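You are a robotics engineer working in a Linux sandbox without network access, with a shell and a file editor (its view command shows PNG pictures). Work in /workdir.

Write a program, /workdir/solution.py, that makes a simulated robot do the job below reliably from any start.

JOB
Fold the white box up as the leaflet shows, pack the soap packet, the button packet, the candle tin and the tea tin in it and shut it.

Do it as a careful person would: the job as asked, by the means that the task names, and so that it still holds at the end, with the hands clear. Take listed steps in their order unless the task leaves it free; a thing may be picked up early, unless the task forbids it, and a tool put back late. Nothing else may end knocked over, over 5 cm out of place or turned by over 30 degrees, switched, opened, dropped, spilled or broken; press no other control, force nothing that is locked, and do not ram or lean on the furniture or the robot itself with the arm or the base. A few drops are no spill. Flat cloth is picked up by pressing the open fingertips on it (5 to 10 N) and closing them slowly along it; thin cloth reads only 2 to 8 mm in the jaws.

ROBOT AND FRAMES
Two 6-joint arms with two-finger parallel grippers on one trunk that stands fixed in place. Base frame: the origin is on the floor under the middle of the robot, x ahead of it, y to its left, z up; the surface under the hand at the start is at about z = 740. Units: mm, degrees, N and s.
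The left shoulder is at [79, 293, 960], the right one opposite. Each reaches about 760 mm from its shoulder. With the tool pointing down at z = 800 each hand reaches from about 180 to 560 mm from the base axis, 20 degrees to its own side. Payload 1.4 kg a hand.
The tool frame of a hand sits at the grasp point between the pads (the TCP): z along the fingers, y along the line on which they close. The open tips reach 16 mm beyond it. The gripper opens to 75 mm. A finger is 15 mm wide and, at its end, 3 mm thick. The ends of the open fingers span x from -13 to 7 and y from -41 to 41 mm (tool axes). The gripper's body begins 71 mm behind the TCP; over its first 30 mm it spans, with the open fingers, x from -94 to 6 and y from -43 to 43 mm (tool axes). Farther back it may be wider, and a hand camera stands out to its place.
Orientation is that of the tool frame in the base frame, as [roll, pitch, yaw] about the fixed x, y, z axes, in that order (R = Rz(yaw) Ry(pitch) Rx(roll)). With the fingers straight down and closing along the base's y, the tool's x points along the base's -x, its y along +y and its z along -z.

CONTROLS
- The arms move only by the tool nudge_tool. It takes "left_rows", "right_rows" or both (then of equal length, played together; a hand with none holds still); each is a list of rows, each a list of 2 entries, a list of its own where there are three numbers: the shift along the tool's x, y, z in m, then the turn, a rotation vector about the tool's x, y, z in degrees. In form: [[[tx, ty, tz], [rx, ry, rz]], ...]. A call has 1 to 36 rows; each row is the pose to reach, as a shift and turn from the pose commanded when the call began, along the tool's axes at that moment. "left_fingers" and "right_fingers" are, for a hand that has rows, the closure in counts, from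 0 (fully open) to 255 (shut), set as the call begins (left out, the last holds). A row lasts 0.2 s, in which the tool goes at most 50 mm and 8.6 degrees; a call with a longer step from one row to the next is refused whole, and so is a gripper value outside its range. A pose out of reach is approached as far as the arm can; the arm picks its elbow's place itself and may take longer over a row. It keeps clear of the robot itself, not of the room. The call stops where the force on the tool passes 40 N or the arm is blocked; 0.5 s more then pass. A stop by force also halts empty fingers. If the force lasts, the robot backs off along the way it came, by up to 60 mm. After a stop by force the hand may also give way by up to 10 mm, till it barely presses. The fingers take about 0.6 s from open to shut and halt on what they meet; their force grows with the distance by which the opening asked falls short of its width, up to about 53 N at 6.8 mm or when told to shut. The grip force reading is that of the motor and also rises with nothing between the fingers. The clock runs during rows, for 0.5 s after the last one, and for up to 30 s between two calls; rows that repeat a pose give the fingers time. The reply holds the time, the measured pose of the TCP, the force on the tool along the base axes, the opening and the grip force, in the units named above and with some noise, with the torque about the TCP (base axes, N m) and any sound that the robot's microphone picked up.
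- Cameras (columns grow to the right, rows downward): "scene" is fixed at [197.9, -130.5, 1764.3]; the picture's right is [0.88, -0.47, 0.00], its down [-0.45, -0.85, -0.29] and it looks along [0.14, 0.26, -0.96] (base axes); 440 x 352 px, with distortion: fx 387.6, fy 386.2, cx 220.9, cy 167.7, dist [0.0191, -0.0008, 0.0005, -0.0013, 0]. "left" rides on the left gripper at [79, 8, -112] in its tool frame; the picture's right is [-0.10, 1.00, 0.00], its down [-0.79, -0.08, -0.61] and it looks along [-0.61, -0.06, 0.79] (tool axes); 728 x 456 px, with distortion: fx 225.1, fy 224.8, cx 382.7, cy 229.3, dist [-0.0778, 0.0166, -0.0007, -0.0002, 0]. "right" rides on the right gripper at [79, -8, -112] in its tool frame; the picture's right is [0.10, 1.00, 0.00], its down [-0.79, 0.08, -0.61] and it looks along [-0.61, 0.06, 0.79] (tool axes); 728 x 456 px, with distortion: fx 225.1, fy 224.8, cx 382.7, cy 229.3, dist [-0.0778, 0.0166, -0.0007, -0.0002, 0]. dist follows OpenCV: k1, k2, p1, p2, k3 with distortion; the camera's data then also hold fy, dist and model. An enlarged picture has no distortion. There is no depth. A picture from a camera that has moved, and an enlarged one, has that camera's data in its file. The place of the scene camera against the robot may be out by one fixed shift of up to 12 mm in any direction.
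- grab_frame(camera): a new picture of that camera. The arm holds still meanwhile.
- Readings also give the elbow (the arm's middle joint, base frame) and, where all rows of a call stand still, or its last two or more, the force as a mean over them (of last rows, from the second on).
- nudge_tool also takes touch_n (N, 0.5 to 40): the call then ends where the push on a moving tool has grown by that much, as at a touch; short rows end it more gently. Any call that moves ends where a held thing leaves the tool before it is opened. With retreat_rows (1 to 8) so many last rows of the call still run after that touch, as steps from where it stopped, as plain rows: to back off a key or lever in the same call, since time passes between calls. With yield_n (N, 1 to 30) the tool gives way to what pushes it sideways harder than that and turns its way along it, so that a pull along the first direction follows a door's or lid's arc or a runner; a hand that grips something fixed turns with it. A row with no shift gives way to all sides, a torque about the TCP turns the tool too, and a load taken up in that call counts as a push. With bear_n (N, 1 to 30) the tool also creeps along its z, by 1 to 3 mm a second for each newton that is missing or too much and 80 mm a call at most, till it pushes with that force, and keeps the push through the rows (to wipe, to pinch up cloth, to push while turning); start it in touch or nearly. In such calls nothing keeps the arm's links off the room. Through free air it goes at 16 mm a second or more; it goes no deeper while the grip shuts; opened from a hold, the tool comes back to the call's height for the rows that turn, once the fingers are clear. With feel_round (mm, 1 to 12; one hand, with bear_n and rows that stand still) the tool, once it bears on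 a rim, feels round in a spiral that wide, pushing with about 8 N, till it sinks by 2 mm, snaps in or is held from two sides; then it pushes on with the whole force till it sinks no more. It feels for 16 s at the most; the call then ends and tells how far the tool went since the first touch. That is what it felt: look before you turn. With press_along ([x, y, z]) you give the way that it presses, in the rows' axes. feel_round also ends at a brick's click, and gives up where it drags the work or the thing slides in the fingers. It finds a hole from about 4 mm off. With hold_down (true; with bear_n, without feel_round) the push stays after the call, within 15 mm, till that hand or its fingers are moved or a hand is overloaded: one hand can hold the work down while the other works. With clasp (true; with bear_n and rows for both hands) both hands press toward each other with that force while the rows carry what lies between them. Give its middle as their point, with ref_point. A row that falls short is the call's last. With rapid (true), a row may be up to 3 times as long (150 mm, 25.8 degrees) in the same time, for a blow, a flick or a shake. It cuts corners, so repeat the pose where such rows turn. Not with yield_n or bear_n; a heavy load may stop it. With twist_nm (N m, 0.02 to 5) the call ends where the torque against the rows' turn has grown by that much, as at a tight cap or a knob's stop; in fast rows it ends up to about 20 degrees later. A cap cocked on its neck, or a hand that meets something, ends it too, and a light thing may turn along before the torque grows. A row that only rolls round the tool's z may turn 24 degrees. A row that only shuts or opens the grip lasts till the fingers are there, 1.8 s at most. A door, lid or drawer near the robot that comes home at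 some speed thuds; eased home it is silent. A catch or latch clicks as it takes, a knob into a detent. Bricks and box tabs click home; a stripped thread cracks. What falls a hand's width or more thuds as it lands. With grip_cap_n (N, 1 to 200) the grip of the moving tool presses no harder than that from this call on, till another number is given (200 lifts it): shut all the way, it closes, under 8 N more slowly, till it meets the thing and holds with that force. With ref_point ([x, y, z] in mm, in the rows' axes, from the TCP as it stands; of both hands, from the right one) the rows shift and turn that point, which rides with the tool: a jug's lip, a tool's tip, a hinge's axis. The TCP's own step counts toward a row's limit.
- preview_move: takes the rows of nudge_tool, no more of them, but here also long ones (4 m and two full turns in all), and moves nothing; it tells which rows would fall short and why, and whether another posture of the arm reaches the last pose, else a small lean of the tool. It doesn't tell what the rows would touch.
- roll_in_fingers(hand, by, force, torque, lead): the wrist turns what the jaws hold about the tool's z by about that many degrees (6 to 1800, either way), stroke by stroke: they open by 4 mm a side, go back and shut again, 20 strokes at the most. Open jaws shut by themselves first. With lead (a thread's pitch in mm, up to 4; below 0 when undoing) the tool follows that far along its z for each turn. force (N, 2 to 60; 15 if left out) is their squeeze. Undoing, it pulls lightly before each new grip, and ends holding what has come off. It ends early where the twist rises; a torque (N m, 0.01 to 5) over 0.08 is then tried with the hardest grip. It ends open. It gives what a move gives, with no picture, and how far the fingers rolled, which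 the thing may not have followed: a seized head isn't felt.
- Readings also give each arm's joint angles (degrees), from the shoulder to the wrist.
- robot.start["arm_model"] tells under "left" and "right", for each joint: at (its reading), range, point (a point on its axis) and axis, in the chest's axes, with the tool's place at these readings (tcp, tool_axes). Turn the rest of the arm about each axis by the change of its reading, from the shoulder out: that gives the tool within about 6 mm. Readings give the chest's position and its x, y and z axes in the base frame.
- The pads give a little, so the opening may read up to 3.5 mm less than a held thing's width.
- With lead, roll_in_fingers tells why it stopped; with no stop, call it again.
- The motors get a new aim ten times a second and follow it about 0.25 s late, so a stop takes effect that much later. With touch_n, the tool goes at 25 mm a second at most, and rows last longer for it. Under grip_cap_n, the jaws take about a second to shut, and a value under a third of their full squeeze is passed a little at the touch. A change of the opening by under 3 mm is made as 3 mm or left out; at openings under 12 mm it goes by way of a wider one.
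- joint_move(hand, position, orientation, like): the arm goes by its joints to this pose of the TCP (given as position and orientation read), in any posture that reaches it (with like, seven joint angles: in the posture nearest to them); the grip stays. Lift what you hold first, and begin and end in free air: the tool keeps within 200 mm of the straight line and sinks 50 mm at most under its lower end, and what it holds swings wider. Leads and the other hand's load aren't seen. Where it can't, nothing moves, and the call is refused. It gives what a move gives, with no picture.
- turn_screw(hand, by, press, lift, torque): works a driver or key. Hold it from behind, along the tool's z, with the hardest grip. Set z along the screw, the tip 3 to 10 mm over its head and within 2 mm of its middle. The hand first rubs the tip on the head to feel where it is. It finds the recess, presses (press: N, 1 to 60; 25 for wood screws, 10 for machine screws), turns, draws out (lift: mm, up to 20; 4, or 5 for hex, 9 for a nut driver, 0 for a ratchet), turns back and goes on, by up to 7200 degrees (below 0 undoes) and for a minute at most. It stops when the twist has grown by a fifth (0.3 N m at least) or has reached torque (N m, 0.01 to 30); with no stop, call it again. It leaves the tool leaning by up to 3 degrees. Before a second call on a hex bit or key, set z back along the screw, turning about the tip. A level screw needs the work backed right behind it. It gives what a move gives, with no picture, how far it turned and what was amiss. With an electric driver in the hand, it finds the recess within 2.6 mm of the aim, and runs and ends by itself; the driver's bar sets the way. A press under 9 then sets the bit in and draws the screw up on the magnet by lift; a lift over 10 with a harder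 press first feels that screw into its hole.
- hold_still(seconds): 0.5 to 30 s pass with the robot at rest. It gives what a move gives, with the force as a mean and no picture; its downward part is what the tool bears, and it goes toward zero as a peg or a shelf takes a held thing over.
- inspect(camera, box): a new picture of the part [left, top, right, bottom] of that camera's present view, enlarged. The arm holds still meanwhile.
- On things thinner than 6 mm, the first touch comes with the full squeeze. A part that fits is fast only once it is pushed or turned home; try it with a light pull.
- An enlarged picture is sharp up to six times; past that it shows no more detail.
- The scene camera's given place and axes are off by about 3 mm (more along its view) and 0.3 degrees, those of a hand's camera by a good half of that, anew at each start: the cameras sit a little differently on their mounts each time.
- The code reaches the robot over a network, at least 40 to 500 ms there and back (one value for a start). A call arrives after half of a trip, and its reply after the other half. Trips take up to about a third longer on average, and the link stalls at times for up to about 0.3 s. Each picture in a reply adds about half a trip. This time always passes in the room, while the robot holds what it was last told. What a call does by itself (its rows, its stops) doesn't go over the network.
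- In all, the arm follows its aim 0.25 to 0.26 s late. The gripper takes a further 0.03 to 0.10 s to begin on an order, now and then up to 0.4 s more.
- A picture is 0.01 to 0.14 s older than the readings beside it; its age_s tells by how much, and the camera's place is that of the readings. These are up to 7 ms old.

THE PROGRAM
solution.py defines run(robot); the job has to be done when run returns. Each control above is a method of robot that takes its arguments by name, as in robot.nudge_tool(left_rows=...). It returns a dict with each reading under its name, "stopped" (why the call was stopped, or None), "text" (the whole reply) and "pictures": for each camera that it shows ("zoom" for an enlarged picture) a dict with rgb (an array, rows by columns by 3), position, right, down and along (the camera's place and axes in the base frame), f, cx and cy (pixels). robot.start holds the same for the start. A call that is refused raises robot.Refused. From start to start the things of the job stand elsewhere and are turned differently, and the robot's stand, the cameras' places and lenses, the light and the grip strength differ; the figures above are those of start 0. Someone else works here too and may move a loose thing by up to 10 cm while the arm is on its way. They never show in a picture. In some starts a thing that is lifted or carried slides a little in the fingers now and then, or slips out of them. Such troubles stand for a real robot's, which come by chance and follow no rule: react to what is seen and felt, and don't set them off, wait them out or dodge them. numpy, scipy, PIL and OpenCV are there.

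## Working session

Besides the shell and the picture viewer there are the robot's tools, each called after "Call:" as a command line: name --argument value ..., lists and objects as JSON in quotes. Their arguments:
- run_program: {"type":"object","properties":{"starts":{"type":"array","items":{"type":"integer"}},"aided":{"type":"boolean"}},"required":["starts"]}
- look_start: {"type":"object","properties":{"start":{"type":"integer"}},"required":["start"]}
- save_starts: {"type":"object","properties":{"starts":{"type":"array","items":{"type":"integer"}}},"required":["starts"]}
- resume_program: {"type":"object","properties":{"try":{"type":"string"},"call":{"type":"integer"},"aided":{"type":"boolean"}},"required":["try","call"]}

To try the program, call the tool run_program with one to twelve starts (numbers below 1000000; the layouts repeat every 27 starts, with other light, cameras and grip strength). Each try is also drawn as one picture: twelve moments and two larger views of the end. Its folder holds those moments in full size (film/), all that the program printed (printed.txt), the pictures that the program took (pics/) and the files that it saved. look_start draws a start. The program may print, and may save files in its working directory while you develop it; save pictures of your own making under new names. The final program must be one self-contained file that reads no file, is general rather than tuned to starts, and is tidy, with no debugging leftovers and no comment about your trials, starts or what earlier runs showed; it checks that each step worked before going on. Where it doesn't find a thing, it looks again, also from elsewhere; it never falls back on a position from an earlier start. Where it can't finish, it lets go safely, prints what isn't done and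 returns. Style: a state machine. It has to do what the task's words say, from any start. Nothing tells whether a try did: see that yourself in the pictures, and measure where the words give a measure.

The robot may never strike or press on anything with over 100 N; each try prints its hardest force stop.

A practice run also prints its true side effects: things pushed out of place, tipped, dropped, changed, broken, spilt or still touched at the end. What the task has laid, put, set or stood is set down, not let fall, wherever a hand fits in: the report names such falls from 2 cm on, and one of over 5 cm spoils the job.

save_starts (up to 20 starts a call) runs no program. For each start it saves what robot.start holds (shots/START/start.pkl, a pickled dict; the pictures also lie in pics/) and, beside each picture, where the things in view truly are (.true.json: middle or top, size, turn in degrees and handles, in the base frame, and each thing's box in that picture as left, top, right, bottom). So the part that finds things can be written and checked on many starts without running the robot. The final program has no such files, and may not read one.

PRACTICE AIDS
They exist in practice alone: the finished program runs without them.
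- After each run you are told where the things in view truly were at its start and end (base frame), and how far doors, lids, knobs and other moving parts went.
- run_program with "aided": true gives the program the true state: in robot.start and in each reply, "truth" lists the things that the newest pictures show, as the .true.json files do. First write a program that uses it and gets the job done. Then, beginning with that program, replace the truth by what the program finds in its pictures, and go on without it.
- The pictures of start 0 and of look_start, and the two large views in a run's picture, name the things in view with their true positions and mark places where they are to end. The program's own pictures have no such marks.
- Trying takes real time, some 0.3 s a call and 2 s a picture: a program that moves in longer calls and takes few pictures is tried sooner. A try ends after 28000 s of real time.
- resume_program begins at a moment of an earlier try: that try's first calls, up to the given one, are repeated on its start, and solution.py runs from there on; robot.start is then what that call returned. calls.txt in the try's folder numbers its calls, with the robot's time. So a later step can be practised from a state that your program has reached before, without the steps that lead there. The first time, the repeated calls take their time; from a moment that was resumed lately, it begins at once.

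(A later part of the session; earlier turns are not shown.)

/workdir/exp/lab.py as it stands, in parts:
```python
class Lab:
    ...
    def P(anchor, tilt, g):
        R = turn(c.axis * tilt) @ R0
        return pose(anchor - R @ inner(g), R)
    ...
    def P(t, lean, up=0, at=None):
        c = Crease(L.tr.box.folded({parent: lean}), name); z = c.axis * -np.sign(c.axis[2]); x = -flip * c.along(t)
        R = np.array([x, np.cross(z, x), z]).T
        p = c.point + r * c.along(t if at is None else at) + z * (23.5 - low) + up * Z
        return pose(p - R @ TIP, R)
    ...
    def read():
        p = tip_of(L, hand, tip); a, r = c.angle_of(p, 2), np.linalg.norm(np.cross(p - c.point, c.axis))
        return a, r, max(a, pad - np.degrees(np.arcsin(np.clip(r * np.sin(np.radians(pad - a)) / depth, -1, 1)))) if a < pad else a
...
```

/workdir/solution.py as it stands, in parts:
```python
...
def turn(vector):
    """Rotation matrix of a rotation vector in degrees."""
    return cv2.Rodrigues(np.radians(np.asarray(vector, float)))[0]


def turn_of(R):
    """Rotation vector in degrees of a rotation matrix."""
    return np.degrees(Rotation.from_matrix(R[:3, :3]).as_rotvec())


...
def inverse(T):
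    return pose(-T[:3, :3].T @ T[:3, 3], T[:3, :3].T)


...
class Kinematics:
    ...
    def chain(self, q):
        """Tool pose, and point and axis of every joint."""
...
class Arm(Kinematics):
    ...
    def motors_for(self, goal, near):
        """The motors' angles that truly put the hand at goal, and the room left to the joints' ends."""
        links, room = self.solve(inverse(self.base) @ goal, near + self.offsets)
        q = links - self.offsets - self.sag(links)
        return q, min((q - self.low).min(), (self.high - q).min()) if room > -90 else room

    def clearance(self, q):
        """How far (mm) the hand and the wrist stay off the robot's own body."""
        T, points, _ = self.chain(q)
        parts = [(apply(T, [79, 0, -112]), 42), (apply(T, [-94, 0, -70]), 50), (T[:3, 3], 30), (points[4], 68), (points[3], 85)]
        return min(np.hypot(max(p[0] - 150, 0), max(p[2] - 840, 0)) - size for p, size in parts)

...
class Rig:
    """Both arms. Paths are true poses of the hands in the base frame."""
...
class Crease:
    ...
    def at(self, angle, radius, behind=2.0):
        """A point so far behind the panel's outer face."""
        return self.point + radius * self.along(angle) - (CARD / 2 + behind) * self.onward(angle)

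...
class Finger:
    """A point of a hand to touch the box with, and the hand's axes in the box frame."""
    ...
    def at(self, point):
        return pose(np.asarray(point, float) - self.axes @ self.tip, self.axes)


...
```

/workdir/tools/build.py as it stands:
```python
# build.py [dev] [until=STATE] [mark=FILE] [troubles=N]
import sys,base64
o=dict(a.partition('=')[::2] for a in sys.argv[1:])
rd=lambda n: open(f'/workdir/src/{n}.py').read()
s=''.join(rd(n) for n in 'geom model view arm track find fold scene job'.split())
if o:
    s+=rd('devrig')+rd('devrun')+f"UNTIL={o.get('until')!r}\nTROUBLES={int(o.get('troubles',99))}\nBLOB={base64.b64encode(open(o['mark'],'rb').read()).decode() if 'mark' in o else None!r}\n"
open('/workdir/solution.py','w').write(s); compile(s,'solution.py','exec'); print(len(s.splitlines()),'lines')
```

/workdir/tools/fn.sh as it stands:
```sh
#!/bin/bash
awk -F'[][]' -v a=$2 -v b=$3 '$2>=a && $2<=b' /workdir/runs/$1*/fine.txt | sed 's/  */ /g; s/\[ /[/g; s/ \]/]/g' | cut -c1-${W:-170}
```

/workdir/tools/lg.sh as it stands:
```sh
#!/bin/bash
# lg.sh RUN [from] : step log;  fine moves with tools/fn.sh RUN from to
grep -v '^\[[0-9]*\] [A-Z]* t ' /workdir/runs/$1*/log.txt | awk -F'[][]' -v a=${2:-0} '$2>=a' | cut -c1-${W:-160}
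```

Call:
run_program --starts '[36,37,40,44,50,68]' --aided true

```text
start 36: the program ran to its end; ended at 427 s after 425 calls; force stops 0; side effects: none; picture: runs/065_start36/film.png
truly, at the start (base frame, mm): white box middle [286.0, 113.0, 741.0], turned -100.0 degrees; soap packet middle [359.0, 326.0, 749.0], turned -176.0 degrees; white box inside top [288.0, 113.0, 743.0], turned -100.0 degrees; button packet middle [276.0, -123.0, 749.0], turned 72.0 degrees; candle tin middle [302.0, 478.0, 750.0], turned 74.0 degrees; tea tin middle [374.0, -90.0, 750.0], turned -106.0 degrees; white box right side middle [265.0, -5.0, 741.0], turned to 0.0 degrees (shut 90.0, open 0.0); white box left side middle [307.0, 231.0, 741.0], turned to 0.0 degrees (shut 90.0, open 0.0); white box left front ear middle [213.0, 248.0, 741.0], turned to -0.0 degrees (shut 90.0, open 0.0); white box right back ear middle [356.0, -21.0, 741.0], turned to 0.0 degrees (shut 90.0, open 0.0); white box right front ear middle [172.0, 11.0, 741.0], turned to -0.0 degrees (shut 90.0, open 0.0); white box left back ear middle [398.0, 215.0, 741.0], turned to 0.0 degrees (shut 90.0, open 0.0); white box back wall middle [378.0, 97.0, 741.0], turned to -0.0 degrees (shut 90.0, open 0.0); white box front wall middle [195.0, 129.0, 741.0], turned to -0.0 degrees (shut 90.0, open 0.0); white box wall top middle [168.0, 134.0, 741.0], turned to -0.0 degrees (shut 90.0, open 0.0); white box inner wall middle [142.0, 138.0, 741.0], turned to -0.0 degrees (shut 90.0, open 0.0)
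truly, at the end (base frame, mm): white box middle [306.0, 131.0, 742.0], turned -91.0 degrees; soap packet middle [359.0, 326.0, 749.0], turned -176.0 degrees; white box inside top [307.0, 131.0, 743.0], turned -91.0 degrees; button packet middle [436.0, -239.0, 749.0], turned 1.0 degrees; candle tin middle [302.0, 478.0, 750.0], turned 74.0 degrees; tea tin middle [498.0, -317.0, 750.0], turned -118.0 degrees; white box right back ear middle [377.0, 47.0, 774.0], turned to 73.7 degrees (shut 90.0, open 0.0); white box right side middle [304.0, 25.0, 763.0], turned to 64.7 degrees (shut 90.0, open 0.0); white box right front ear middle [209.0, 26.0, 763.0], turned to -1.0 degrees (shut 90.0, open 0.0); white box back wall middle [398.0, 130.0, 742.0], turned to 0.0 degrees (shut 90.0, open 0.0); white box front wall middle [213.0, 133.0, 742.0], turned to 0.0 degrees (shut 90.0, open 0.0); white box left back ear middle [372.0, 206.0, 770.0], turned to 91.7 degrees (shut 90.0, open 0.0); white box left front ear middle [234.0, 207.0, 771.0], turned to 75.6 degrees (shut 90.0, open 0.0); white box wall top middle [186.0, 133.0, 742.0], turned to 0.0 degrees (shut 90.0, open 0.0); white box left side middle [307.0, 233.0, 765.0], turned to 77.4 degrees (shut 90.0, open 0.0); white box inner wall middle [160.0, 134.0, 742.0], turned to -0.0 degrees (shut 90.0, open 0.0)
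truly, parts that move: white box right side turns from 90 (shut) to 0 (open) degrees: 0 at the start, 0 to 136 on the way, 64.7 at the end; white box left side turns from 90 (shut) to 0 (open) degrees: 0 at the start, 0 to 134.9 on the way, 77.4 at the end; white box left front ear turns from 90 (shut) to 0 (open) degrees: -0 at the start, -1.4 to 145 on the way, 75.6 at the end; white box right back ear turns from 90 (shut) to 0 (open) degrees: 0 at the start, -3.2 to 161.7 on the way, 73.7 at the end; white box right front ear turns from 90 (shut) to 0 (open) degrees: -0 at the start, -3.3 to -0 on the way, -1 at the end; white box left back ear turns from 90 (shut) to 0 (open) degrees: 0 at the start, -1.3 to 159.5 on the way, 91.7 at the end; white box back wall turns from 90 (shut) to 0 (open) degrees: -0 at the start, -0 to -0 on the way, 0 at the end; white box front wall turns from 90 (shut) to 0 (open) degrees: -0 at the start, -0 to 0.1 on the way, 0 at the end
Trouble while trying to fold the ears in: right hand would fall short: row 12 (row 12: the arm would meet the robot's body; short by 11.0 mm and 6.0 degrees; no clear posture reaches the last pose from here)
Trouble while trying to fold the ears in: right hand would fall short: row 11, 12 (row 11: the arm would meet the robot's body; short by 7.0 mm and 4.0 degrees; no clear posture reaches the last pose from here)
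Trouble while trying to fold the ears in: right hand would fall short: row 11, 12 (row 11: the arm would meet the robot's body; short by 6.0 mm and 3.0 degrees; no clear posture reaches the last pose from here)
Trouble while trying to fold the ears in: right hand would fall short: row 11, 12 (row 11: the arm would meet the robot's body; short by 6.0 mm and 3.0 degrees; no clear posture reaches the last pose from here)
Trouble while trying to fold the ears in: right hand would fall short: row 11, 12 (row 11: the arm would meet the robot's body; short by 6.0 mm and 3.0 degrees; no clear posture reaches the last pose from here)
Trouble while trying to fold the ears in: could not fold the right front ear in 5 tries
Not done: fold the ears in; fold the front wall and roll the inner wall in; press the tabs home; fold the lid's wings; fold the lid's flap; raise the lid; pack the things; shut the box

start 37: the program ran to its end; ended at 1401 s after 1159 calls; force stops 0; side effects: none; picture: runs/065_start37/film.png
truly, at the start (base frame, mm): white box middle [310.0, 93.0, 741.0], turned -106.0 degrees; soap packet middle [344.0, 314.0, 749.0], turned -99.0 degrees; white box inside top [312.0, 93.0, 743.0], turned -106.0 degrees; button packet middle [345.0, -182.0, 749.0], turned 16.0 degrees; candle tin middle [415.0, 281.0, 750.0], turned 64.0 degrees; tea tin middle [441.0, -145.0, 750.0], turned -148.0 degrees; white box left side middle [343.0, 209.0, 741.0], turned to 0.0 degrees (shut 90.0, open 0.0); white box left front ear middle [252.0, 235.0, 741.0], turned to -0.0 degrees (shut 90.0, open 0.0); white box right side middle [277.0, -22.0, 741.0], turned to 0.0 degrees (shut 90.0, open 0.0); white box right front ear middle [186.0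, 4.0, 741.0], turned to -0.0 degrees (shut 90.0, open 0.0); white box left back ear middle [432.0, 183.0, 741.0], turned to 0.0 degrees (shut 90.0, open 0.0); white box right back ear middle [366.0, -48.0, 741.0], turned to 0.0 degrees (shut 90.0, open 0.0); white box front wall middle [221.0, 119.0, 741.0], turned to -0.0 degrees (shut 90.0, open 0.0); white box back wall middle [399.0, 68.0, 741.0], turned to -0.0 degrees (shut 90.0, open 0.0); white box wall top middle [195.0, 126.0, 741.0], turned to -0.0 degrees (shut 90.0, open 0.0); white box right lid wing middle [456.0, -63.0, 741.0], turned to 0.0 degrees (shut 90.0, open 0.0)
truly, at the end (base frame, mm): white box middle [311.0, -65.0, 741.0], turned -1.0 degrees; white box inside top [311.0, -63.0, 743.0], turned -1.0 degrees; white box wall top middle [309.0, -131.0, 789.0], turned to 89.1 degrees (shut 90.0, open 0.0); white box front wall middle [309.0, -134.0, 765.0], turned to 89.4 degrees (shut 90.0, open 0.0); white box inner wall middle [309.0, -127.0, 766.0], turned to 91.1 degrees (shut 90.0, open 0.0); white box lid flap middle [309.0, -123.0, 770.0], turned to 86.0 degrees (shut 90.0, open 0.0); white box left front ear middle [242.0, -129.0, 765.0], turned to 89.6 degrees (shut 90.0, open 0.0); orange t-shirt middle [382.0, -481.0, 766.0], its own corners (two of the hem, then the upper outer ends) [[401.0, -481.0, 741.0], [345.0, -442.0, 741.0], [310.0, -419.0, 745.0], [472.0, -519.0, 741.0]], the middle of its top edge [332.0, -377.0, 741.0], 24% lying open; white box lid middle [311.0, -58.0, 789.0], turned to 92.5 degrees (shut 90.0, open 0.0); white box right side middle [407.0, -67.0, 765.0], turned to 89.8 degrees (shut 90.0, open 0.0); white box left lid wing middle [219.0, -59.0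, 771.0], turned to 90.9 degrees (shut 90.0, open 0.0); white box left side middle [214.0, -63.0, 765.0], turned to 89.2 degrees (shut 90.0, open 0.0); white box back wall middle [312.0, 5.0, 765.0], turned to 87.3 degrees (shut 90.0, open 0.0); white box left back ear middle [242.0, 3.0, 765.0], turned to 89.4 degrees (shut 90.0, open 0.0)
truly, parts that move: white box left side turns from 90 (shut) to 0 (open) degrees: 0 at the start, 0 to 134 on the way, 89.2 at the end; white box left front ear turns from 90 (shut) to 0 (open) degrees: -0 at the start, -0 to 144 on the way, 89.6 at the end; white box right side turns from 90 (shut) to 0 (open) degrees: 0 at the start, 0 to 136.8 on the way, 89.8 at the end; white box right front ear turns from 90 (shut) to 0 (open) degrees: -0 at the start, -4.9 to 144.8 on the way, 89.6 at the end; white box left back ear turns from 90 (shut) to 0 (open) degrees: 0 at the start, 0 to 161.1 on the way, 89.4 at the end; white box right back ear turns from 90 (shut) to 0 (open) degrees: 0 at the start, -4.8 to 160.9 on the way, 89.4 at the end; white box front wall turns from 90 (shut) to 0 (open) degrees: -0 at the start, -0 to 97.3 on the way, 89.4 at the end; white box back wall turns from 90 (shut) to 0 (open) degrees: -0 at the start, -0.7 to 90.5 on the way, 87.3 at the end
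Trouble while trying to pack the things: the button packet is no longer under the hand
The box is folded, packed and shut.

start 40: the program ran to its end; ended at 393 s after 396 calls; force stops 0; side effects: none; picture: runs/065_start40/film.png
truly, at the start (base frame, mm): white box middle [315.0, 58.0, 741.0], turned -97.0 degrees; soap packet middle [317.0, 259.0, 749.0], turned -173.0 degrees; white box inside top [317.0, 58.0, 743.0], turned -97.0 degrees; button packet middle [367.0, -141.0, 749.0], turned 151.0 degrees; candle tin middle [369.0, 386.0, 750.0], turned 140.0 degrees; tea tin middle [243.0, -160.0, 750.0], turned 132.0 degrees; white box left side middle [330.0, 178.0, 741.0], turned to 0.0 degrees (shut 90.0, open 0.0); white box left front ear middle [236.0, 189.0, 741.0], turned to -0.0 degrees (shut 90.0, open 0.0); white box left back ear middle [422.0, 166.0, 741.0], turned to 0.0 degrees (shut 90.0, open 0.0); white box right side middle [300.0, -61.0, 741.0], turned to 0.0 degrees (shut 90.0, open 0.0); white box right front ear middle [206.0, -49.0, 741.0], turned to -0.0 degrees (shut 90.0, open 0.0); white box front wall middle [223.0, 70.0, 741.0], turned to -0.0 degrees (shut 90.0, open 0.0); white box right back ear middle [391.0, -72.0, 741.0], turned to 0.0 degrees (shut 90.0, open 0.0); white box wall top middle [196.0, 73.0, 741.0], turned to -0.0 degrees (shut 90.0, open 0.0); white box inner wall middle [170.0, 77.0, 741.0], turned to -0.0 degrees (shut 90.0, open 0.0); white box back wall middle [407.0, 47.0, 741.0], turned to -0.0 degrees (shut 90.0, open 0.0)
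truly, at the end (base frame, mm): white box middle [295.0, -88.0, 741.0], turned -88.0 degrees; soap packet middle [274.0, 347.0, 749.0], turned -179.0 degrees; white box inside top [297.0, -88.0, 743.0], turned -88.0 degrees; button packet middle [439.0, -239.0, 749.0], turned -180.0 degrees; candle tin middle [369.0, 386.0, 750.0], turned 140.0 degrees; tea tin middle [270.0, -315.0, 750.0], turned 99.0 degrees; white box left back ear middle [364.0, -1.0, 774.0], turned to 75.4 degrees (shut 90.0, open 0.0); white box left side middle [291.0, 19.0, 763.0], turned to 64.9 degrees (shut 90.0, open 0.0); white box back wall middle [388.0, -84.0, 741.0], turned to -0.0 degrees (shut 90.0, open 0.0); white box left front ear middle [196.0, 15.0, 763.0], turned to -1.3 degrees (shut 90.0, open 0.0); white box front wall middle [203.0, -92.0, 742.0], turned to 0.0 degrees (shut 90.0, open 0.0); white box right side middle [300.0, -189.0, 765.0], turned to 78.5 degrees (shut 90.0, open 0.0); white box wall top middle [176.0, -93.0, 742.0], turned to 0.0 degrees (shut 90.0, open 0.0); white box right back ear middle [392.0, -185.0, 764.0], turned to 0.0 degrees (shut 90.0, open 0.0); white box lid middle [475.0, -80.0, 742.0], turned to 0.0 degrees (shut 90.0, open 0.0); white box left lid wing middle [474.0, 30.0, 742.0], turned to 0.0 degrees (shut 90.0, open 0.0)
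truly, parts that move: white box left side turns from 90 (shut) to 0 (open) degrees: 0 at the start, 0 to 135 on the way, 64.9 at the end; white box left front ear turns from 90 (shut) to 0 (open) degrees: -0 at the start, -1.5 to -0 on the way, -1.3 at the end; white box left back ear turns from 90 (shut) to 0 (open) degrees: 0 at the start, -1.4 to 159.1 on the way, 75.4 at the end; white box right side turns from 90 (shut) to 0 (open) degrees: 0 at the start, 0 to 133.9 on the way, 78.5 at the end; white box right front ear turns from 90 (shut) to 0 (open) degrees: -0 at the start, -0 to -0 on the way, 0 at the end; white box front wall turns from 90 (shut) to 0 (open) degrees: -0 at the start, -0 to 0.1 on the way, 0 at the end; white box right back ear turns from 90 (shut) to 0 (open) degrees: 0 at the start, 0 to 0.1 on the way, 0 at the end; white box wall top turns from 90 (shut) to 0 (open) degrees: -0 at the start, -0 to -0 on the way, 0 at the end
Trouble while trying to fold the ears in: left hand would fall short: row 12 (row 12: the arm would meet the robot's body; short by 3.0 mm and 2.0 degrees; no clear posture reaches the last pose from here; it does with the tool turned by [0.0, 14.0, -6.0] degrees about the base axes)
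Trouble while trying to fold the ears in: left hand would fall short: row 12 (row 12: the arm would meet the robot's body; short by 13.0 mm and 7.0 degrees; no clear posture reaches the last pose from here)
Trouble while trying to fold the ears in: left hand would fall short: row 12 (row 12: the arm would meet the robot's body; short by 13.0 mm and 7.0 degrees; no clear posture reaches the last pose from here)
Trouble while trying to fold the ears in: left hand would fall short: row 12 (row 12: the arm would meet the robot's body; short by 13.0 mm and 7.0 degrees; no clear posture reaches the last pose from here)
Trouble while trying to fold the ears in: left hand would fall short: row 12 (row 12: the arm would meet the robot's body; short by 13.0 mm and 7.0 degrees; no clear posture reaches the last pose from here)
Trouble while trying to fold the ears in: could not fold the left front ear in 5 tries
Not done: fold the ears in; fold the front wall and roll the inner wall in; press the tabs home; fold the lid's wings; fold the lid's flap; raise the lid; pack the things; shut the box

start 44: the program ran to its end; ended at 1437 s after 1121 calls; force stops 0; side effects: none; picture: runs/065_start44/film.png
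truly, at the start (base frame, mm): white box middle [439.0, -12.0, 741.0], turned -72.0 degrees; soap packet middle [350.0, 175.0, 749.0], turned 51.0 degrees; white box inside top [440.0, -11.0, 743.0], turned -72.0 degrees; button packet middle [610.0, -249.0, 749.0], turned -32.0 degrees; candle tin middle [487.0, 206.0, 750.0], turned -116.0 degrees; tea tin middle [493.0, -268.0, 750.0], turned -54.0 degrees; white box left front ear middle [311.0, 72.0, 741.0], turned to -0.0 degrees (shut 90.0, open 0.0); white box left side middle [401.0, 102.0, 741.0], turned to 0.0 degrees (shut 90.0, open 0.0); white box left back ear middle [489.0, 131.0, 741.0], turned to 0.0 degrees (shut 90.0, open 0.0); white box front wall middle [351.0, -41.0, 741.0], turned to -0.0 degrees (shut 90.0, open 0.0); white box wall top middle [325.0, -49.0, 741.0], turned to -0.0 degrees (shut 90.0, open 0.0); white box inner wall middle [300.0, -58.0, 741.0], turned to -0.0 degrees (shut 90.0, open 0.0); white box back wall middle [527.0, 17.0, 741.0], turned to -0.0 degrees (shut 90.0, open 0.0); orange t-shirt middle [532.0, -531.0, 766.0], its own corners (two of the hem, then the upper outer ends) [[551.0, -531.0, 741.0], [495.0, -492.0, 741.0], [460.0, -469.0, 745.0], [622.0, -569.0, 741.0]], the middle of its top edge [482.0, -427.0, 741.0], 24% lying open; white box left lid wing middle [578.0, 150.0, 741.0], turned to 0.0 degrees (shut 90.0, open 0.0); white box right front ear middle [386.0, -156.0, 741.0], turned to -0.0 degrees (shut 90.0, open 0.0)
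truly, at the end (base frame, mm): white box inside top [332.0, -63.0, 743.0], turned -2.0 degrees; white box wall top middle [330.0, -131.0, 789.0], turned to 85.5 degrees (shut 90.0, open 0.0); white box front wall middle [330.0, -134.0, 765.0], turned to 89.4 degrees (shut 90.0, open 0.0); white box inner wall middle [330.0, -127.0, 766.0], turned to 93.6 degrees (shut 90.0, open 0.0); white box lid flap middle [330.0, -122.0, 770.0], turned to 87.0 degrees (shut 90.0, open 0.0); white box left front ear middle [262.0, -129.0, 765.0], turned to 89.6 degrees (shut 90.0, open 0.0); white box lid middle [332.0, -58.0, 789.0], turned to 92.6 degrees (shut 90.0, open 0.0); white box right side middle [428.0, -68.0, 765.0], turned to 90.7 degrees (shut 90.0, open 0.0); white box left lid wing middle [240.0, -58.0, 771.0], turned to 91.0 degrees (shut 90.0, open 0.0); white box left side middle [235.0, -62.0, 765.0], turned to 89.2 degrees (shut 90.0, open 0.0); white box back wall middle [334.0, 5.0, 765.0], turned to 87.3 degrees (shut 90.0, open 0.0); white box left back ear middle [263.0, 3.0, 765.0], turned to 89.4 degrees (shut 90.0, open 0.0); orange t-shirt middle [532.0, -531.0, 766.0], its own corners (two of the hem, then the upper outer ends) [[551.0, -531.0, 741.0], [495.0, -492.0, 741.0], [460.0, -469.0, 745.0], [622.0, -569.0, 741.0]], the middle of its top edge [482.0, -427.0, 741.0], 24% lying open
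truly, parts that move: white box left front ear turns from 90 (shut) to 0 (open) degrees: -0 at the start, -1.4 to 145.3 on the way, 89.6 at the end; white box left side turns from 90 (shut) to 0 (open) degrees: 0 at the start, 0 to 134.9 on the way, 89.2 at the end; white box left back ear turns from 90 (shut) to 0 (open) degrees: 0 at the start, -1.3 to 159.2 on the way, 89.4 at the end; white box front wall turns from 90 (shut) to 0 (open) degrees: -0 at the start, -0 to 96.5 on the way, 89.4 at the end; white box wall top turns from 90 (shut) to 0 (open) degrees: -0 at the start, -0 to 97.6 on the way, 85.5 at the end; white box inner wall turns from 90 (shut) to 0 (open) degrees: -0 at the start, -0 to 112.2 on the way, 93.6 at the end; white box back wall turns from 90 (shut) to 0 (open) degrees: -0 at the start, -1.7 to 90.6 on the way, 87.3 at the end; white box left lid wing turns from 90 (shut) to 0 (open) degrees: 0 at the start, 0 to 154.2 on the way, 91 at the end
The box is folded, packed and shut.

start 50: the program ran to its end; ended at 1516 s after 1340 calls; force stops 0; side effects: none; picture: runs/065_start50/film.png
truly, at the start (base frame, mm): white box middle [431.0, -16.0, 741.0], turned -70.0 degrees; soap packet middle [328.0, 165.0, 749.0], turned 167.0 degrees; white box inside top [433.0, -15.0, 743.0], turned -70.0 degrees; button packet middle [389.0, -287.0, 749.0], turned 86.0 degrees; candle tin middle [412.0, 185.0, 750.0], turned -94.0 degrees; tea tin middle [581.0, -220.0, 750.0], turned -29.0 degrees; white box left side middle [391.0, 97.0, 741.0], turned to 0.0 degrees (shut 90.0, open 0.0); white box left front ear middle [301.0, 65.0, 741.0], turned to -0.0 degrees (shut 90.0, open 0.0); white box left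 back ear middle [478.0, 128.0, 741.0], turned to 0.0 degrees (shut 90.0, open 0.0); white box left lid wing middle [567.0, 149.0, 741.0], turned to 0.0 degrees (shut 90.0, open 0.0); white box front wall middle [344.0, -47.0, 741.0], turned to -0.0 degrees (shut 90.0, open 0.0); white box back wall middle [519.0, 15.0, 741.0], turned to -0.0 degrees (shut 90.0, open 0.0); white box wall top middle [318.0, -56.0, 741.0], turned to -0.0 degrees (shut 90.0, open 0.0); white box inner wall middle [293.0, -65.0, 741.0], turned to -0.0 degrees (shut 90.0, open 0.0); white box lid middle [601.0, 44.0, 741.0], turned to -0.0 degrees (shut 90.0, open 0.0); orange t-shirt middle [532.0, -581.0, 766.0], its own corners (two of the hem, then the upper outer ends) [[551.0, -581.0, 741.0], [495.0, -542.0, 741.0], [460.0, -519.0, 745.0], [622.0, -619.0, 741.0]], the middle of its top edge [482.0, -477.0, 741.0], 24% lying open
truly, at the end (base frame, mm): white box middle [415.0, -206.0, 741.0], turned 42.0 degrees; soap packet middle [440.0, -163.0, 752.0], turned -139.0 degrees; white box inside top [413.0, -205.0, 743.0], turned 42.0 degrees; button packet middle [475.0, -204.0, 752.0], turned 41.0 degrees; candle tin middle [387.0, -272.0, 753.0], turned -58.0 degrees; tea tin middle [427.0, -240.0, 753.0], turned 105.0 degrees; white box left lid wing middle [277.0, -190.0, 834.0], turned to 92.2 degrees (shut 90.0, open 0.0); white box lid flap middle [323.0, -104.0, 910.0], turned to -6.4 degrees (shut 90.0, open 0.0); white box left side middle [343.0, -271.0, 765.0], turned to 89.1 degrees (shut 90.0, open 0.0); white box wall top middle [459.0, -256.0, 789.0], turned to 88.5 degrees (shut 90.0, open 0.0); white box left back ear middle [319.0, -205.0, 765.0], turned to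 91.9 degrees (shut 90.0, open 0.0); white box lid middle [334.0, -117.0, 828.0], turned to 50.0 degrees (shut 90.0, open 0.0); white box right lid wing middle [417.0, -64.0, 834.0], turned to 75.7 degrees (shut 90.0, open 0.0); white box inner wall middle [456.0, -253.0, 766.0], turned to 90.6 degrees (shut 90.0, open 0.0); white box front wall middle [461.0, -258.0, 765.0], turned to 89.4 degrees (shut 90.0, open 0.0); white box back wall middle [355.0, -140.0, 753.0], turned to 30.2 degrees (shut 90.0, open 0.0)
truly, parts that move: white box left side turns from 90 (shut) to 0 (open) degrees: 0 at the start, 0 to 134.9 on the way, 89.1 at the end; white box left front ear turns from 90 (shut) to 0 (open) degrees: -0 at the start, -1.3 to 146.3 on the way, 89.6 at the end; white box left back ear turns from 90 (shut) to 0 (open) degrees: 0 at the start, -1.3 to 159.1 on the way, 91.9 at the end; white box left lid wing turns from 90 (shut) to 0 (open) degrees: 0 at the start, 0 to 156.2 on the way, 92.2 at the end; white box front wall turns from 90 (shut) to 0 (open) degrees: -0 at the start, -0 to 93.7 on the way, 89.4 at the end; white box back wall turns from 90 (shut) to 0 (open) degrees: -0 at the start, -0.7 to 90.6 on the way, 30.2 at the end; white box wall top turns from 90 (shut) to 0 (open) degrees: -0 at the start, -0 to 97.6 on the way, 88.5 at the end; white box inner wall turns from 90 (shut) to 0 (open) degrees: -0 at the start, -0 to 108.9 on the way, 90.6 at the end
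Trouble while trying to shut the box: stopped in row 3 (right hand): the held thing left the tool; the commanded pose is now the measured one
Trouble while trying to shut the box: the box is not as expected
Trouble while trying to shut the box: the box is not as expected
Trouble while trying to shut the box: could not shut the box in 5 tries
Not done: shut the box

start 68: the program ran to its end; ended at 1187 s after 1148 calls; force stops 0; side effects: none; picture: runs/065_start68/film.png
truly, at the start (base frame, mm): white box middle [404.0, 59.0, 741.0], turned -112.0 degrees; soap packet middle [585.0, 285.0, 749.0], turned -16.0 degrees; white box inside top [406.0, 58.0, 743.0], turned -112.0 degrees; button packet middle [385.0, -160.0, 749.0], turned -69.0 degrees; candle tin middle [394.0, 429.0, 750.0], turned 135.0 degrees; tea tin middle [418.0, -257.0, 750.0], turned -58.0 degrees; white box left front ear middle [362.0, 206.0, 741.0], turned to -0.0 degrees (shut 90.0, open 0.0); white box right front ear middle [271.0, -16.0, 741.0], turned to -0.0 degrees (shut 90.0, open 0.0); white box right side middle [359.0, -52.0, 741.0], turned to 0.0 degrees (shut 90.0, open 0.0); white box wall top middle [294.0, 104.0, 741.0], turned to -0.0 degrees (shut 90.0, open 0.0); white box front wall middle [318.0, 94.0, 741.0], turned to -0.0 degrees (shut 90.0, open 0.0); white box left side middle [450.0, 170.0, 741.0], turned to 0.0 degrees (shut 90.0, open 0.0); white box inner wall middle [269.0, 114.0, 741.0], turned to -0.0 degrees (shut 90.0, open 0.0); white box right back ear middle [444.0, -87.0, 741.0], turned to 0.0 degrees (shut 90.0, open 0.0); white box left back ear middle [535.0, 135.0, 741.0], turned to 0.0 degrees (shut 90.0,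 open 0.0); white box back wall middle [490.0, 24.0, 741.0], turned to -0.0 degrees (shut 90.0, open 0.0)
truly, at the end (base frame, mm): white box middle [342.0, -63.0, 741.0], turned 0.0 degrees; white box inside top [342.0, -61.0, 743.0], turned 0.0 degrees; white box wall top middle [341.0, -129.0, 789.0], turned to 88.5 degrees (shut 90.0, open 0.0); white box front wall middle [341.0, -132.0, 765.0], turned to 89.4 degrees (shut 90.0, open 0.0); white box inner wall middle [341.0, -125.0, 766.0], turned to 90.6 degrees (shut 90.0, open 0.0); white box lid flap middle [341.0, -121.0, 769.0], turned to 86.9 degrees (shut 90.0, open 0.0); white box left front ear middle [273.0, -128.0, 765.0], turned to 89.6 degrees (shut 90.0, open 0.0); white box lid middle [342.0, -56.0, 789.0], turned to 92.6 degrees (shut 90.0, open 0.0); white box left lid wing middle [251.0, -58.0, 771.0], turned to 93.3 degrees (shut 90.0, open 0.0); white box left side middle [245.0, -62.0, 765.0], turned to 89.2 degrees (shut 90.0, open 0.0); white box right side middle [438.0, -64.0, 765.0], turned to 89.5 degrees (shut 90.0, open 0.0); orange t-shirt middle [532.0, -481.0, 766.0], its own corners (two of the hem, then the upper outer ends) [[551.0, -481.0, 741.0], [495.0, -442.0, 741.0], [460.0, -419.0, 745.0], [622.0, -519.0, 741.0]], the middle of its top edge [482.0, -377.0, 741.0], 24% lying open; white box back wall middle [342.0, 7.0, 765.0], turned to 87.3 degrees (shut 90.0, open 0.0); white box left back ear middle [272.0, 4.0, 765.0], turned to 89.4 degrees (shut 90.0, open 0.0)
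truly, parts that move: white box left front ear turns from 90 (shut) to 0 (open) degrees: -0 at the start, -2.7 to 143.9 on the way, 89.6 at the end; white box right front ear turns from 90 (shut) to 0 (open) degrees: -0 at the start, -0.4 to 148.2 on the way, 89.6 at the end; white box right side turns from 90 (shut) to 0 (open) degrees: 0 at the start, 0 to 134.4 on the way, 89.5 at the end; white box wall top turns from 90 (shut) to 0 (open) degrees: -0 at the start, -0 to 97.4 on the way, 88.5 at the end; white box front wall turns from 90 (shut) to 0 (open) degrees: -0 at the start, -0 to 95.9 on the way, 89.4 at the end; white box left side turns from 90 (shut) to 0 (open) degrees: 0 at the start, 0 to 135.8 on the way, 89.2 at the end; white box inner wall turns from 90 (shut) to 0 (open) degrees: -0 at the start, -0 to 109.7 on the way, 90.6 at the end; white box right back ear turns from 90 (shut) to 0 (open) degrees: 0 at the start, -0.4 to 161.5 on the way, 89.4 at the end
Trouble while trying to pack the things: the soap packet is no longer under the hand
The box is folded, packed and shut.
```

```bash
cd /workdir; tools/lg.sh 065_start36 | cut -c1-190 | tail -32; echo; tools/lg.sh 065_start40 | cut -c1-190 | tail -22
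```

```text
[100]     look 0.94 (290,113,-10) err(4,0,-0) 
[114]   drag   (294,15,-1) 
[118]     look 0.92 (299,14,-1) err(5,-1,-0) 
[136]   pry left left side  (294,16,-1) LS=7
[140]     look 0.95 (298,16,-1) err(4,0,-0) LS=8/7
[176]     swing  138.3 (294,16,-1) LS=135
[179]   fold left left side  (294,16,-1) LS=80
[185]     look 0.92 (299,15,-2) err(5,-1,-1) LS=79/80
[203]   pry right right side  (295,15,-1) RS=7
[207]     look 0.93 (299,15,-1) err(4,-0,-0) RS=7/7
[243]     swing  137.6 (295,15,-1) RBE=-2 RFE=-2 RS=136
[246]   fold right right side  (295,15,-1) RS=80
[252]     look 0.91 (299,16,-1) err(4,1,-0) RS=80/80
[271]   fold_back_ear left left back ear  (295,16,-1) LBE=92 LS=75
[277]     look 0.89 (298,16,-2) err(4,-0,-1) LS=75/75 LBE=94/92 RS=80/80
[291]   fold_front_ear left left front ear  (297,17,-2) LFE=52 LS=80
[297]     look 0.85 (301,18,-3) err(4,-0,-1) LS=80/80 LFE=52/52 LBE=94/92 RS=80/80
[311]   fold_front_ear left left front ear  (297,18,-2) LFE=76 LS=78
[317]     look 0.81 (301,19,-3) err(4,-0,-1) LS=78/78 LFE=76/76 LBE=93/92 RS=79/80
[336]   fold_back_ear right right back ear  (297,24,-2) LBE=90 LS=92 RBE=93 RS=72
[342]     look 0.93 (301,24,-3) err(4,0,-1) 
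[349]   fold_front_ear right right front ear FAILED right hand would fall short: row 12 (row 12: the arm would meet the robot's body; short by 11.0 mm and 6.0 d
[349] FAILURE right hand would fall short: row 12 (row 12: the arm would meet the robot's body; short by 11.0 mm and 6.0 degrees; no clear posture reaches the l
[364]   fold_front_ear right right front ear FAILED right hand would fall short: row 11, 12 (row 11: the arm would meet the robot's body; short by 7.0 mm and 4.
[364] FAILURE right hand would fall short: row 11, 12 (row 11: the arm would meet the robot's body; short by 7.0 mm and 4.0 degrees; no clear posture reaches th
[379]   fold_front_ear right right front ear FAILED right hand would fall short: row 11, 12 (row 11: the arm would meet the robot's body; short by 6.0 mm and 3.
[379] FAILURE right hand would fall short: row 11, 12 (row 11: the arm would meet the robot's body; short by 6.0 mm and 3.0 degrees; no clear posture reaches th
[394]   fold_front_ear right right front ear FAILED right hand would fall short: row 11, 12 (row 11: the arm would meet the robot's body; short by 6.0 mm and 3.
[394] FAILURE right hand would fall short: row 11, 12 (row 11: the arm would meet the robot's body; short by 6.0 mm and 3.0 degrees; no clear posture reaches th
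[409]   fold_front_ear right right front ear FAILED right hand would fall short: row 11, 12 (row 11: the arm would meet the robot's body; short by 6.0 mm and 3.
[409] FAILURE right hand would fall short: row 11, 12 (row 11: the arm would meet the robot's body; short by 6.0 mm and 3.0 degrees; no clear posture reaches th
[417] FAILURE could not fold the right front ear in 5 tries

[174]     look 0.95 (294,13,-1) err(-0,-2,-0) LS=8/7
[212]     swing  137.7 (294,14,-1) LS=135
[215]   fold left left side  (294,14,-1) LS=80
[221]     look 0.91 (294,12,-1) err(-0,-2,-0) LS=80/80
[239]   pry right right side  (294,13,-1) RS=7
[243]     look 0.93 (294,10,-1) err(-0,-3,-0) RS=7/7
[279]     swing  137.4 (294,13,-1) RS=134
[282]   fold right right side  (294,13,-1) RS=79
[288]     look 0.94 (293,11,-1) err(-1,-2,-0) RS=78/79
[307]   fold_back_ear left left back ear  (294,13,-1) LBE=92 LS=76
[313]     look 0.86 (293,11,-1) err(0,-2,-0) LS=76/76 LBE=93/92 RS=79/79
[320]   fold_front_ear left left front ear FAILED left hand would fall short: row 12 (row 12: the arm would meet the robot's body; short by 3.0 mm and 2.0 degre
[320] FAILURE left hand would fall short: row 12 (row 12: the arm would meet the robot's body; short by 3.0 mm and 2.0 degrees; no clear posture reaches the las
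[335]   fold_front_ear left left front ear FAILED left hand would fall short: row 12 (row 12: the arm would meet the robot's body; short by 13.0 mm and 7.0 degr
[335] FAILURE left hand would fall short: row 12 (row 12: the arm would meet the robot's body; short by 13.0 mm and 7.0 degrees; no clear posture reaches the la
[350]   fold_front_ear left left front ear FAILED left hand would fall short: row 12 (row 12: the arm would meet the robot's body; short by 13.0 mm and 7.0 degr
[350] FAILURE left hand would fall short: row 12 (row 12: the arm would meet the robot's body; short by 13.0 mm and 7.0 degrees; no clear posture reaches the la
[365]   fold_front_ear left left front ear FAILED left hand would fall short: row 12 (row 12: the arm would meet the robot's body; short by 13.0 mm and 7.0 degr
[365] FAILURE left hand would fall short: row 12 (row 12: the arm would meet the robot's body; short by 13.0 mm and 7.0 degrees; no clear posture reaches the la
[380]   fold_front_ear left left front ear FAILED left hand would fall short: row 12 (row 12: the arm would meet the robot's body; short by 13.0 mm and 7.0 degr
[380] FAILURE left hand would fall short: row 12 (row 12: the arm would meet the robot's body; short by 13.0 mm and 7.0 degrees; no clear posture reaches the la
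[388] FAILURE could not fold the left front ear in 5 tries
```

```bash
cd /workdir; tools/lg.sh 065_start50 600 | cut -c1-170 | grep -v locate | head -60
```

```text
[616]   pry left left wing  (281,0,1) LW=10
[620]     look 0.91 (276,1,1) err(-5,1,-0) LW=10/10
[670]     swing  161.1 (281,0,1) LW=156
[673]   fold left left wing  (281,0,1) LW=92
[679]     look 0.84 (276,1,1) err(-5,1,-0) LW=94/92
[697]   pry right right wing  (281,-1,1) RW=11
[701]     look 0.84 (276,1,0) err(-5,2,-1) RW=10/11
[753]     swing  161.1 (281,-1,1) RW=158
[756]   fold right right wing  (281,-1,1) RW=94
[762]     look 0.75 (276,1,0) err(-5,2,-1) RW=94/94
[766]     look 0.82 (276,1,0) err(-5,2,-1) 
[782]   shift right  (343,-64,90) 
[786]     look 0.79 (336,-64,89) err(-7,0,-1) 
[804]   pry left flap  (343,-62,90) flap=11
[808]     look 0.76 (336,-62,89) err(-7,0,-1) flap=9/11
[850]     swing  103.4 (343,-62,90) flap=101
[852]   fold left flap  (343,-62,90) flap=57
[858]     look 0.79 (337,-62,89) err(-6,0,-1) flap=57/57
[880]     slip_under right  (343,-63,90,z742 t1) back=2 lid=2
[900]     swing  95.2 (343,-63,90) back=88 lid=10
[905]   raise_lid   (343,-63,90) flap=55
[909]     look 0.69 (338,-62,89) err(-5,1,-1) back=37 lid=-1/-1
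[913]     look 0.72 (338,-62,89) err(-5,1,-1) 
[929]   pick soap packet left  (343,-63,90) 
[943]   put   (343,-63,90) back=36
[947]     look 0.74 (338,-61,89) err(-5,2,-1) 
[964]   pick button packet right  (343,-63,90) 
[978]   put   (343,-63,90) 
[982]     look 0.74 (338,-62,89) err(-5,1,-1) RW=98/94
[998]   pick candle tin left  (343,-63,90) 
[1014]   put   (343,-63,90) 
[1018]     look 0.72 (338,-62,89) err(-5,1,-1) RW=97/94
[1034]   pick tea tin right  (343,-63,90) 
[1048]   put   (343,-63,90) 
[1052]     look 0.74 (339,-62,89) err(-4,1,-1) RW=97/94
[1068]     bring_lid_over   (343,-63,90) back=91 lid=55
[1100]   shut   (343,-66,90) back=74 flap=49 lid=58 RBE=89 RW=91
[1104]     look 0.71 (338,-64,90) err(-5,2,-0) rim=90/87 back=52/51 lid=48/50 flap=50/49 RW=97/91
[1120]     bring_lid_over   (343,-66,90) back=83 LBE=89 LW=89 lid=65
[1140]   shut  FAILED stopped in row 3 (right hand): the held thing left the tool; the commanded pose is now the measured one (337,-21,92) back=87 flap=-10 lid=
[1140] FAILURE stopped in row 3 (right hand): the held thing left the tool; the commanded pose is now the measured one
[1166]     bring_lid_over   (337,-83,90) back=64 flap=12 LBE=91 lid=61 RBE=95 RW=90
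[1194]   shut   (360,-119,104) back=32 lid=53 RBE=92 RW=76
[1198]     look 0.15 (335,-67,94) err(-25,52,-10) back=78 lid=12/53 flap=60/12 RW=97/76
[1198]     lookF 0.58 (356,-118,104) err(-4,1,-0) back=65 lid=4/53 flap=59/12 RW=97/76
[1202]     look 0.15 (345,-47,95) err(-15,72,-9) back=89 lid=6/53 flap=96/12 RW=97/76
[1202]     lookF 0.68 (356,-118,104) err(-4,1,0) back=49 lid=23/53 flap=56/12 RW=97/76
[1218]     bring_lid_over   (362,-123,104,z766 t21) back=61 inner=91 LBE=128 lid=66 RW=65
[1250]   shut   (382,-173,120) back=36 flap=-7 lid=53 RW=76
[1254]     look 0.12 (350,-114,108) err(-32,59,-12) back=76 lid=20/53 flap=66/-7 RW=97/76
[1254]     lookF 0.56 (377,-173,120) err(-5,-0,-0) back=68 lid=-1/53 flap=55/-7 RW=97/76
[1258]     look 0.15 (353,-129,108) err(-29,44,-12) back=84 lid=15/53 flap=80/-7 RW=97/76
[1258]     lookF 0.29 (350,-129,121) err(-32,44,1) back=80 lid=11/53 flap=98/-7 RW=97/76
[1262]     look 0.16 (346,-131,99) err(-36,42,-21) back=83 lid=6/53 flap=61/-7 RW=97/76
[1262]     lookF 0.37 (376,-171,120) err(-6,2,-0) back=60 lid=12/53 flap=51/-7 RW=94/76
[1262] FAILURE the box is not as expected
[1284]     bring_lid_over   (390,-195,120) back=50 LBE=92 LW=92 lid=68
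[1316]   shut   (415,-206,132) back=30 lid=50
[1320]     look 0.12 (360,-128,102) err(-55,78,-30) back=74 lid=37/50 flap=81/-6 RW=97/76
[1320]     lookF 0.26 (371,-163,131) err(-44,43,-1) back=71 lid=14/50 flap=96/-6 RW=97/76
```

```bash
cd /workdir; tools/fn.sh 065_start50 1066 1100 | cut -c1-140; tools/fn.sh 065_start50 1118 1142 | cut -c1-140; for r in 37 44 68; do n=$(grep -m1 "bring_lid" runs/065_start$r/log.txt | sed 's/\[\([0-9]*\).*/\1/'); echo == $r; grep -E "flap=[0-9]+" runs/065_start$r/log.txt | grep -v look | tail -4 | cut -c1-100;  tools/fn.sh 065_start$r $((n+3)) $((n+21)) | grep -v "| l [^|]*$" | cut -c1-90; done
```

```text
[1066] go (343, -63, 90) lid=55 back=91 | l [-15.2 1.2 106.5] F [-1.3 -0. -1.7] g0 
[1068] go (343, -63, 90) | r [-114.8 1.5 145.3] F [-1.9 0.3 1.7] g0 
[1070] go (343, -63, 90) | r [-42.6 -37.7 120.6] F [0.2 -0. -0.9] g66 
[1072] go (343, -63, 90) lid=57 flap=67 | r [-38.5 -39.9 101.2] F [0.5 0.1 -2.4] g66 
[1074] go (343, -63, 90) flap=58 lid=53 | l [90.9 -39.1 38.2] F [-1.4 -0.1 -0.8] g0 
[1076] go (343, -63, 90) | l [73.7 -39.3 37.2] F [-1.1 -0.5 -0.5] g0 
[1078] go (343, -63, 90) back=89 lid=55 | l [72.4 -40. 37.7] F [-1.3 -0.4 -0.3] g0 | r [-64.1 -40.6 88.9] F [0.2 0. -3.3] g66 
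[1080] go (343, -63, 90) back=87 lid=58 | l [73. -40.7 37.4] F [-1.5 -0.3 -0.4] g0 | r [-63.1 -40.5 85.9] F [0.9 -0.2 -7.6] g67 
[1082] go (343, -63, 90) RBE=90 flap=55 back=83 lid=64 | l [75.7 -41. 35.9] F [-3.3 -0.4 -0.7] g0 | r [-60.8 -40.7 82.5] F [1.6 -0.2 -9.7] g
[1084] go (343, -63, 90) RBE=89 | l [75.5 -41.3 34.9] F [-3.6 -0.3 -0.4] g0 | r [-59.6 -40.4 82.6] F [2.6 -0.2 -10.2] g67 
[1086] go (343, -63, 90) | l [75.4 -41.3 34.8] F [-3.7 -0.2 -0.3] g0 | r [-59.1 -40.5 82.3] F [3.3 -0.4 -12.] g67 
[1088] go (344, -63, 90) flap=56 lid=65 | l [75.3 -41.3 34.6] F [-4.5 -0.2 -0.1] g0 | r [-58.6 -40.7 79.7] F [4.1 -0.7 -14.8] g67 
[1090] go (344, -61, 90) flap=51 back=85 RW=92 lid=75 | l [79.6 -41.3 33.9] F [-7.3 -0.7 -1.1] g0 | r [6.8 -40.1 86.2] F [7.5 -0.7 -21.6] g6
[1092] go (344, -56, 90) back=86 lid=86 | l [86. -41.8 27.9] F [-8.9 -0.6 -1.1] g0 | r [18.6 -40.2 84.6] F [5.3 -1.1 -21.8] g69 
[1094] go (345, -56, 91) flap=46 | l [84.1 -41.1 26.7] F [-5.2 -0.2 -0.2] g0 | r [21.6 -41.1 79.4] F [1.1 -1.1 -20.7] g75 
[1096] go (345, -56, 91) | l [84.9 -41.3 26.] F [-4.9 -0.2 -0.1] g0 | r [22.9 -41.5 79.8] F [0.7 -1.2 -22.8] g75 
[1098] go (345, -56, 91) flap=48 | l [84.5 -41.2 25.7] F [-4.7 -0.2 0.2] g0 | r [-14. -42.8 79.] F [-2.4 -1.1 -9.4] g75 
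[1100] go (343, -66, 90) flap=49 lid=58 back=74 | l [142.9 -40.1 67.7] F [2. 0.6 1.1] g0 | r [-28.7 -39.7 126.6] F [-0.8 -0.3 1.] g75 
[1118] go (343, -66, 90) lid=65 | l [57.7 1.8 57.9] F [-2.6 -0.2 -3.9] g0 
[1120] go (343, -66, 90) back=83 | r [-114.1 0.6 145.5] F [-2.2 0.4 1.8] g0 
[1122] go (343, -66, 90) | r [-43.9 -39.3 121.9] F [0.2 -0. -0.8] g66 
[1124] go (343, -66, 90) | r [-40.7 -41.5 100.5] F [0.4 0.1 -1.7] g66 
[1126] go (343, -66, 90) flap=57 | l [57. 1.8 57.5] F [-3. -0.1 -3.8] g0 | r [-68.6 -41.3 86.5] F [0.8 0.1 -1.6] g66 
[1128] go (343, -66, 90) flap=59 lid=66 | l [56.8 1.8 57.3] F [-4.2 -0.2 -4.1] g0 | r [-67.8 -41.3 84.] F [2.3 -0.1 -5.4] g66 
[1130] go (343, -66, 90) | l [56.4 1.8 57.1] F [-5.6 -0.2 -4.1] g0 | r [-67.1 -41.6 81.4] F [4.2 -0.1 -9.6] g67 
[1132] go (343, -66, 90) lid=67 | l [55.9 1.8 57.3] F [-7.1 -0.3 -4.] g0 | r [-65.9 -42. 81.4] F [6.3 -0.3 -10.2] g67 
[1134] go (343, -66, 90) flap=58 | l [55.8 2. 57.4] F [-7.7 -0.2 -4.2] g0 | r [-66. -42.2 80.1] F [6.8 -0.4 -11.6] g67 
[1136] go (343, -66, 90) back=84 flap=54 lid=72 RW=91 | l [55.9 1.9 57.] F [-8.5 -0.3 -4.6] g0 | r [-66.4 -42.1 76.1] F [7. -0.4 -13.6] g68 
[1138] go (344, -62, 91) lid=88 back=87 flap=42 | l [52.6 1.6 57.5] F [-7.5 -0.2 -4.] g0 | r [1. -41.5 75.] F [8.7 -0.1 -18.] g71 
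[1140] go (337, -21, 92) lid=92 rim=88 flap=-10 inner=91 | l [44.9 7.2 53.5] F [0. 0. 0.] g0 | r [18.1 -36.6 51.6] F [0. 0. 0.] g66 
== 37
[853]   fold left flap  (313,-61,90) flap=50
[905]   raise_lid   (311,-63,90) flap=47
[1126]   shut   (311,-65,89) back=87 flap=87 lid=92
[1145]   press_lid   (311,-65,89) flap=86
[1098] go (311, -63, 90) lid=56 flap=63 | r [-38. -39.8 107.7] F [0.6 -0.1 -2.7] g66 
[1104] go (311, -61, 90) flap=75 lid=61 | l [73. -39.9 38.6] F [-1.3 -0.1 -0.8] g0 | r [-6
[1106] go (311, -61, 90) flap=84 lid=63 | l [72.7 -40.7 38.7] F [-2.2 -0.2 -0.7] g0 | r [-
[1108] go (311, -61, 90) flap=91 | l [72.4 -40.7 37.7] F [-2.3 -0.1 -0.4] g0 | r [-60.1 -4
[1110] go (311, -61, 90) flap=98 | l [72.6 -40.3 37.5] F [-2.9 -0.1 -0.3] g0 | r [-55.9 -4
[1112] go (311, -61, 90) flap=100 lid=65 | l [72.2 -40. 37.3] F [-2.5 -0. -0.2] g0 | r [-5
[1114] go (311, -61, 90) flap=102 lid=66 | l [72.4 -39.5 36.8] F [-2.9 -0.2 -0.1] g0 | r [
== 44
[808]     swing  104.1 (335,-59,89) flap=102
[810]   fold left flap  (335,-59,89) flap=53
[862]   raise_lid   (332,-62,89) flap=51
[1096]   shut   (332,-65,88) back=87 flap=87 lid=92 RBE=89
[1068] go (332, -62, 89) lid=57 flap=65 | r [-39.2 -41.1 102.7] F [0.6 0.1 -2.2] g66 
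[1074] go (332, -61, 89) flap=74 lid=60 | l [72.8 -39.8 37.5] F [-0.7 0.1 -0.1] g0 | r [-6
[1076] go (332, -61, 89) flap=84 back=90 lid=63 | l [72.3 -40. 37.7] F [-1.4 0.1 -0.1] g0 
[1078] go (332, -61, 89) flap=93 | l [71.8 -40.5 38.2] F [-2.3 -0.1 -0.2] g0 | r [-58.9 -4
[1080] go (332, -61, 89) flap=99 | l [71.6 -40.8 38.2] F [-2.8 -0.2 -0.2] g0 | r [-55.5 -4
[1082] go (332, -61, 89) lid=64 | l [71.6 -40.8 38.2] F [-2.7 -0.2 -0.2] g0 | r [-55.1 -40
[1084] go (332, -61, 89) lid=67 | l [71.7 -40.7 38.1] F [-2.8 -0.1 -0.2] g0 | r [-55.1 -40
== 68
[767]     swing  104.8 (340,-60,90) flap=102
[769]   fold left flap  (340,-60,90) flap=52
[821]   raise_lid   (342,-60,90) flap=50
[1123]   shut   (342,-63,90) back=87 flap=87 lid=93
[1095] go (342, -60, 90) lid=58 flap=64 | r [-38.4 -41.7 101.1] F [0.4 0.1 -1.7] g66 
```

```bash
cd /workdir; cat tools/mk.py; python3 tools/build.py >/dev/null; python3 - <<'E'
s=open('/workdir/solution.py').read()
s+='''
import re
def run(robot):
    rig=Rig(robot); arm=rig.arms['left']; T0=arm.told
    for out,fw in ((10,0),(10,10),(24,0),(24,10),(24,20),(17,20),(24,30)):
        line=[]
        for y,w in ((125,25),(145,75),(60,25)):
            f=Finger('left', turn([-out, fw, 0]) @ np.array([Y, X, -Z]).T)
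            xs=np.arange(260,150,-4.)
            Ts=[f.at([x,y,740+w]) for x in xs]
            rows=[[((inverse(T0)@T)[:3,3]/1000).tolist(),turn_of(inverse(T0)@T).tolist()] for T in Ts]
            t=robot.preview_move(left_rows=rows)['text']; m=re.search(r'fall short: rows? (\\d+)',t)
            k=int(m.group(1))-1 if m else -1; q=arm.motors_for(Ts[k],arm.home)[0]; T,P,_=arm.chain(q)
            line.append(f"{xs[k]:.0f}{'b' if 'body' in t else '?'} c{arm.clearance(q):.0f} P{P[3].round()}{P[4].round()}")
        print(out,fw,*line)
'''
open('/workdir/solution.py','w').write(s)
E
```

```text
# mk.py exp_file [mark_file]: build solution.py for an experiment
import sys,base64,pickle,os
mods=os.environ.get('MODS','geom model view arm track fold').split()
s=''.join(open(f'/workdir/old/src1/{n}.py').read() for n in mods+['devrig'])+open('/workdir/exp/lab.py').read()+'\n'
if len(sys.argv)>2: s+='BLOB=%r\n'%base64.b64encode(open(sys.argv[2],'rb').read()).decode()
open('/workdir/solution.py','w').write(s+open(sys.argv[1]).read())
```

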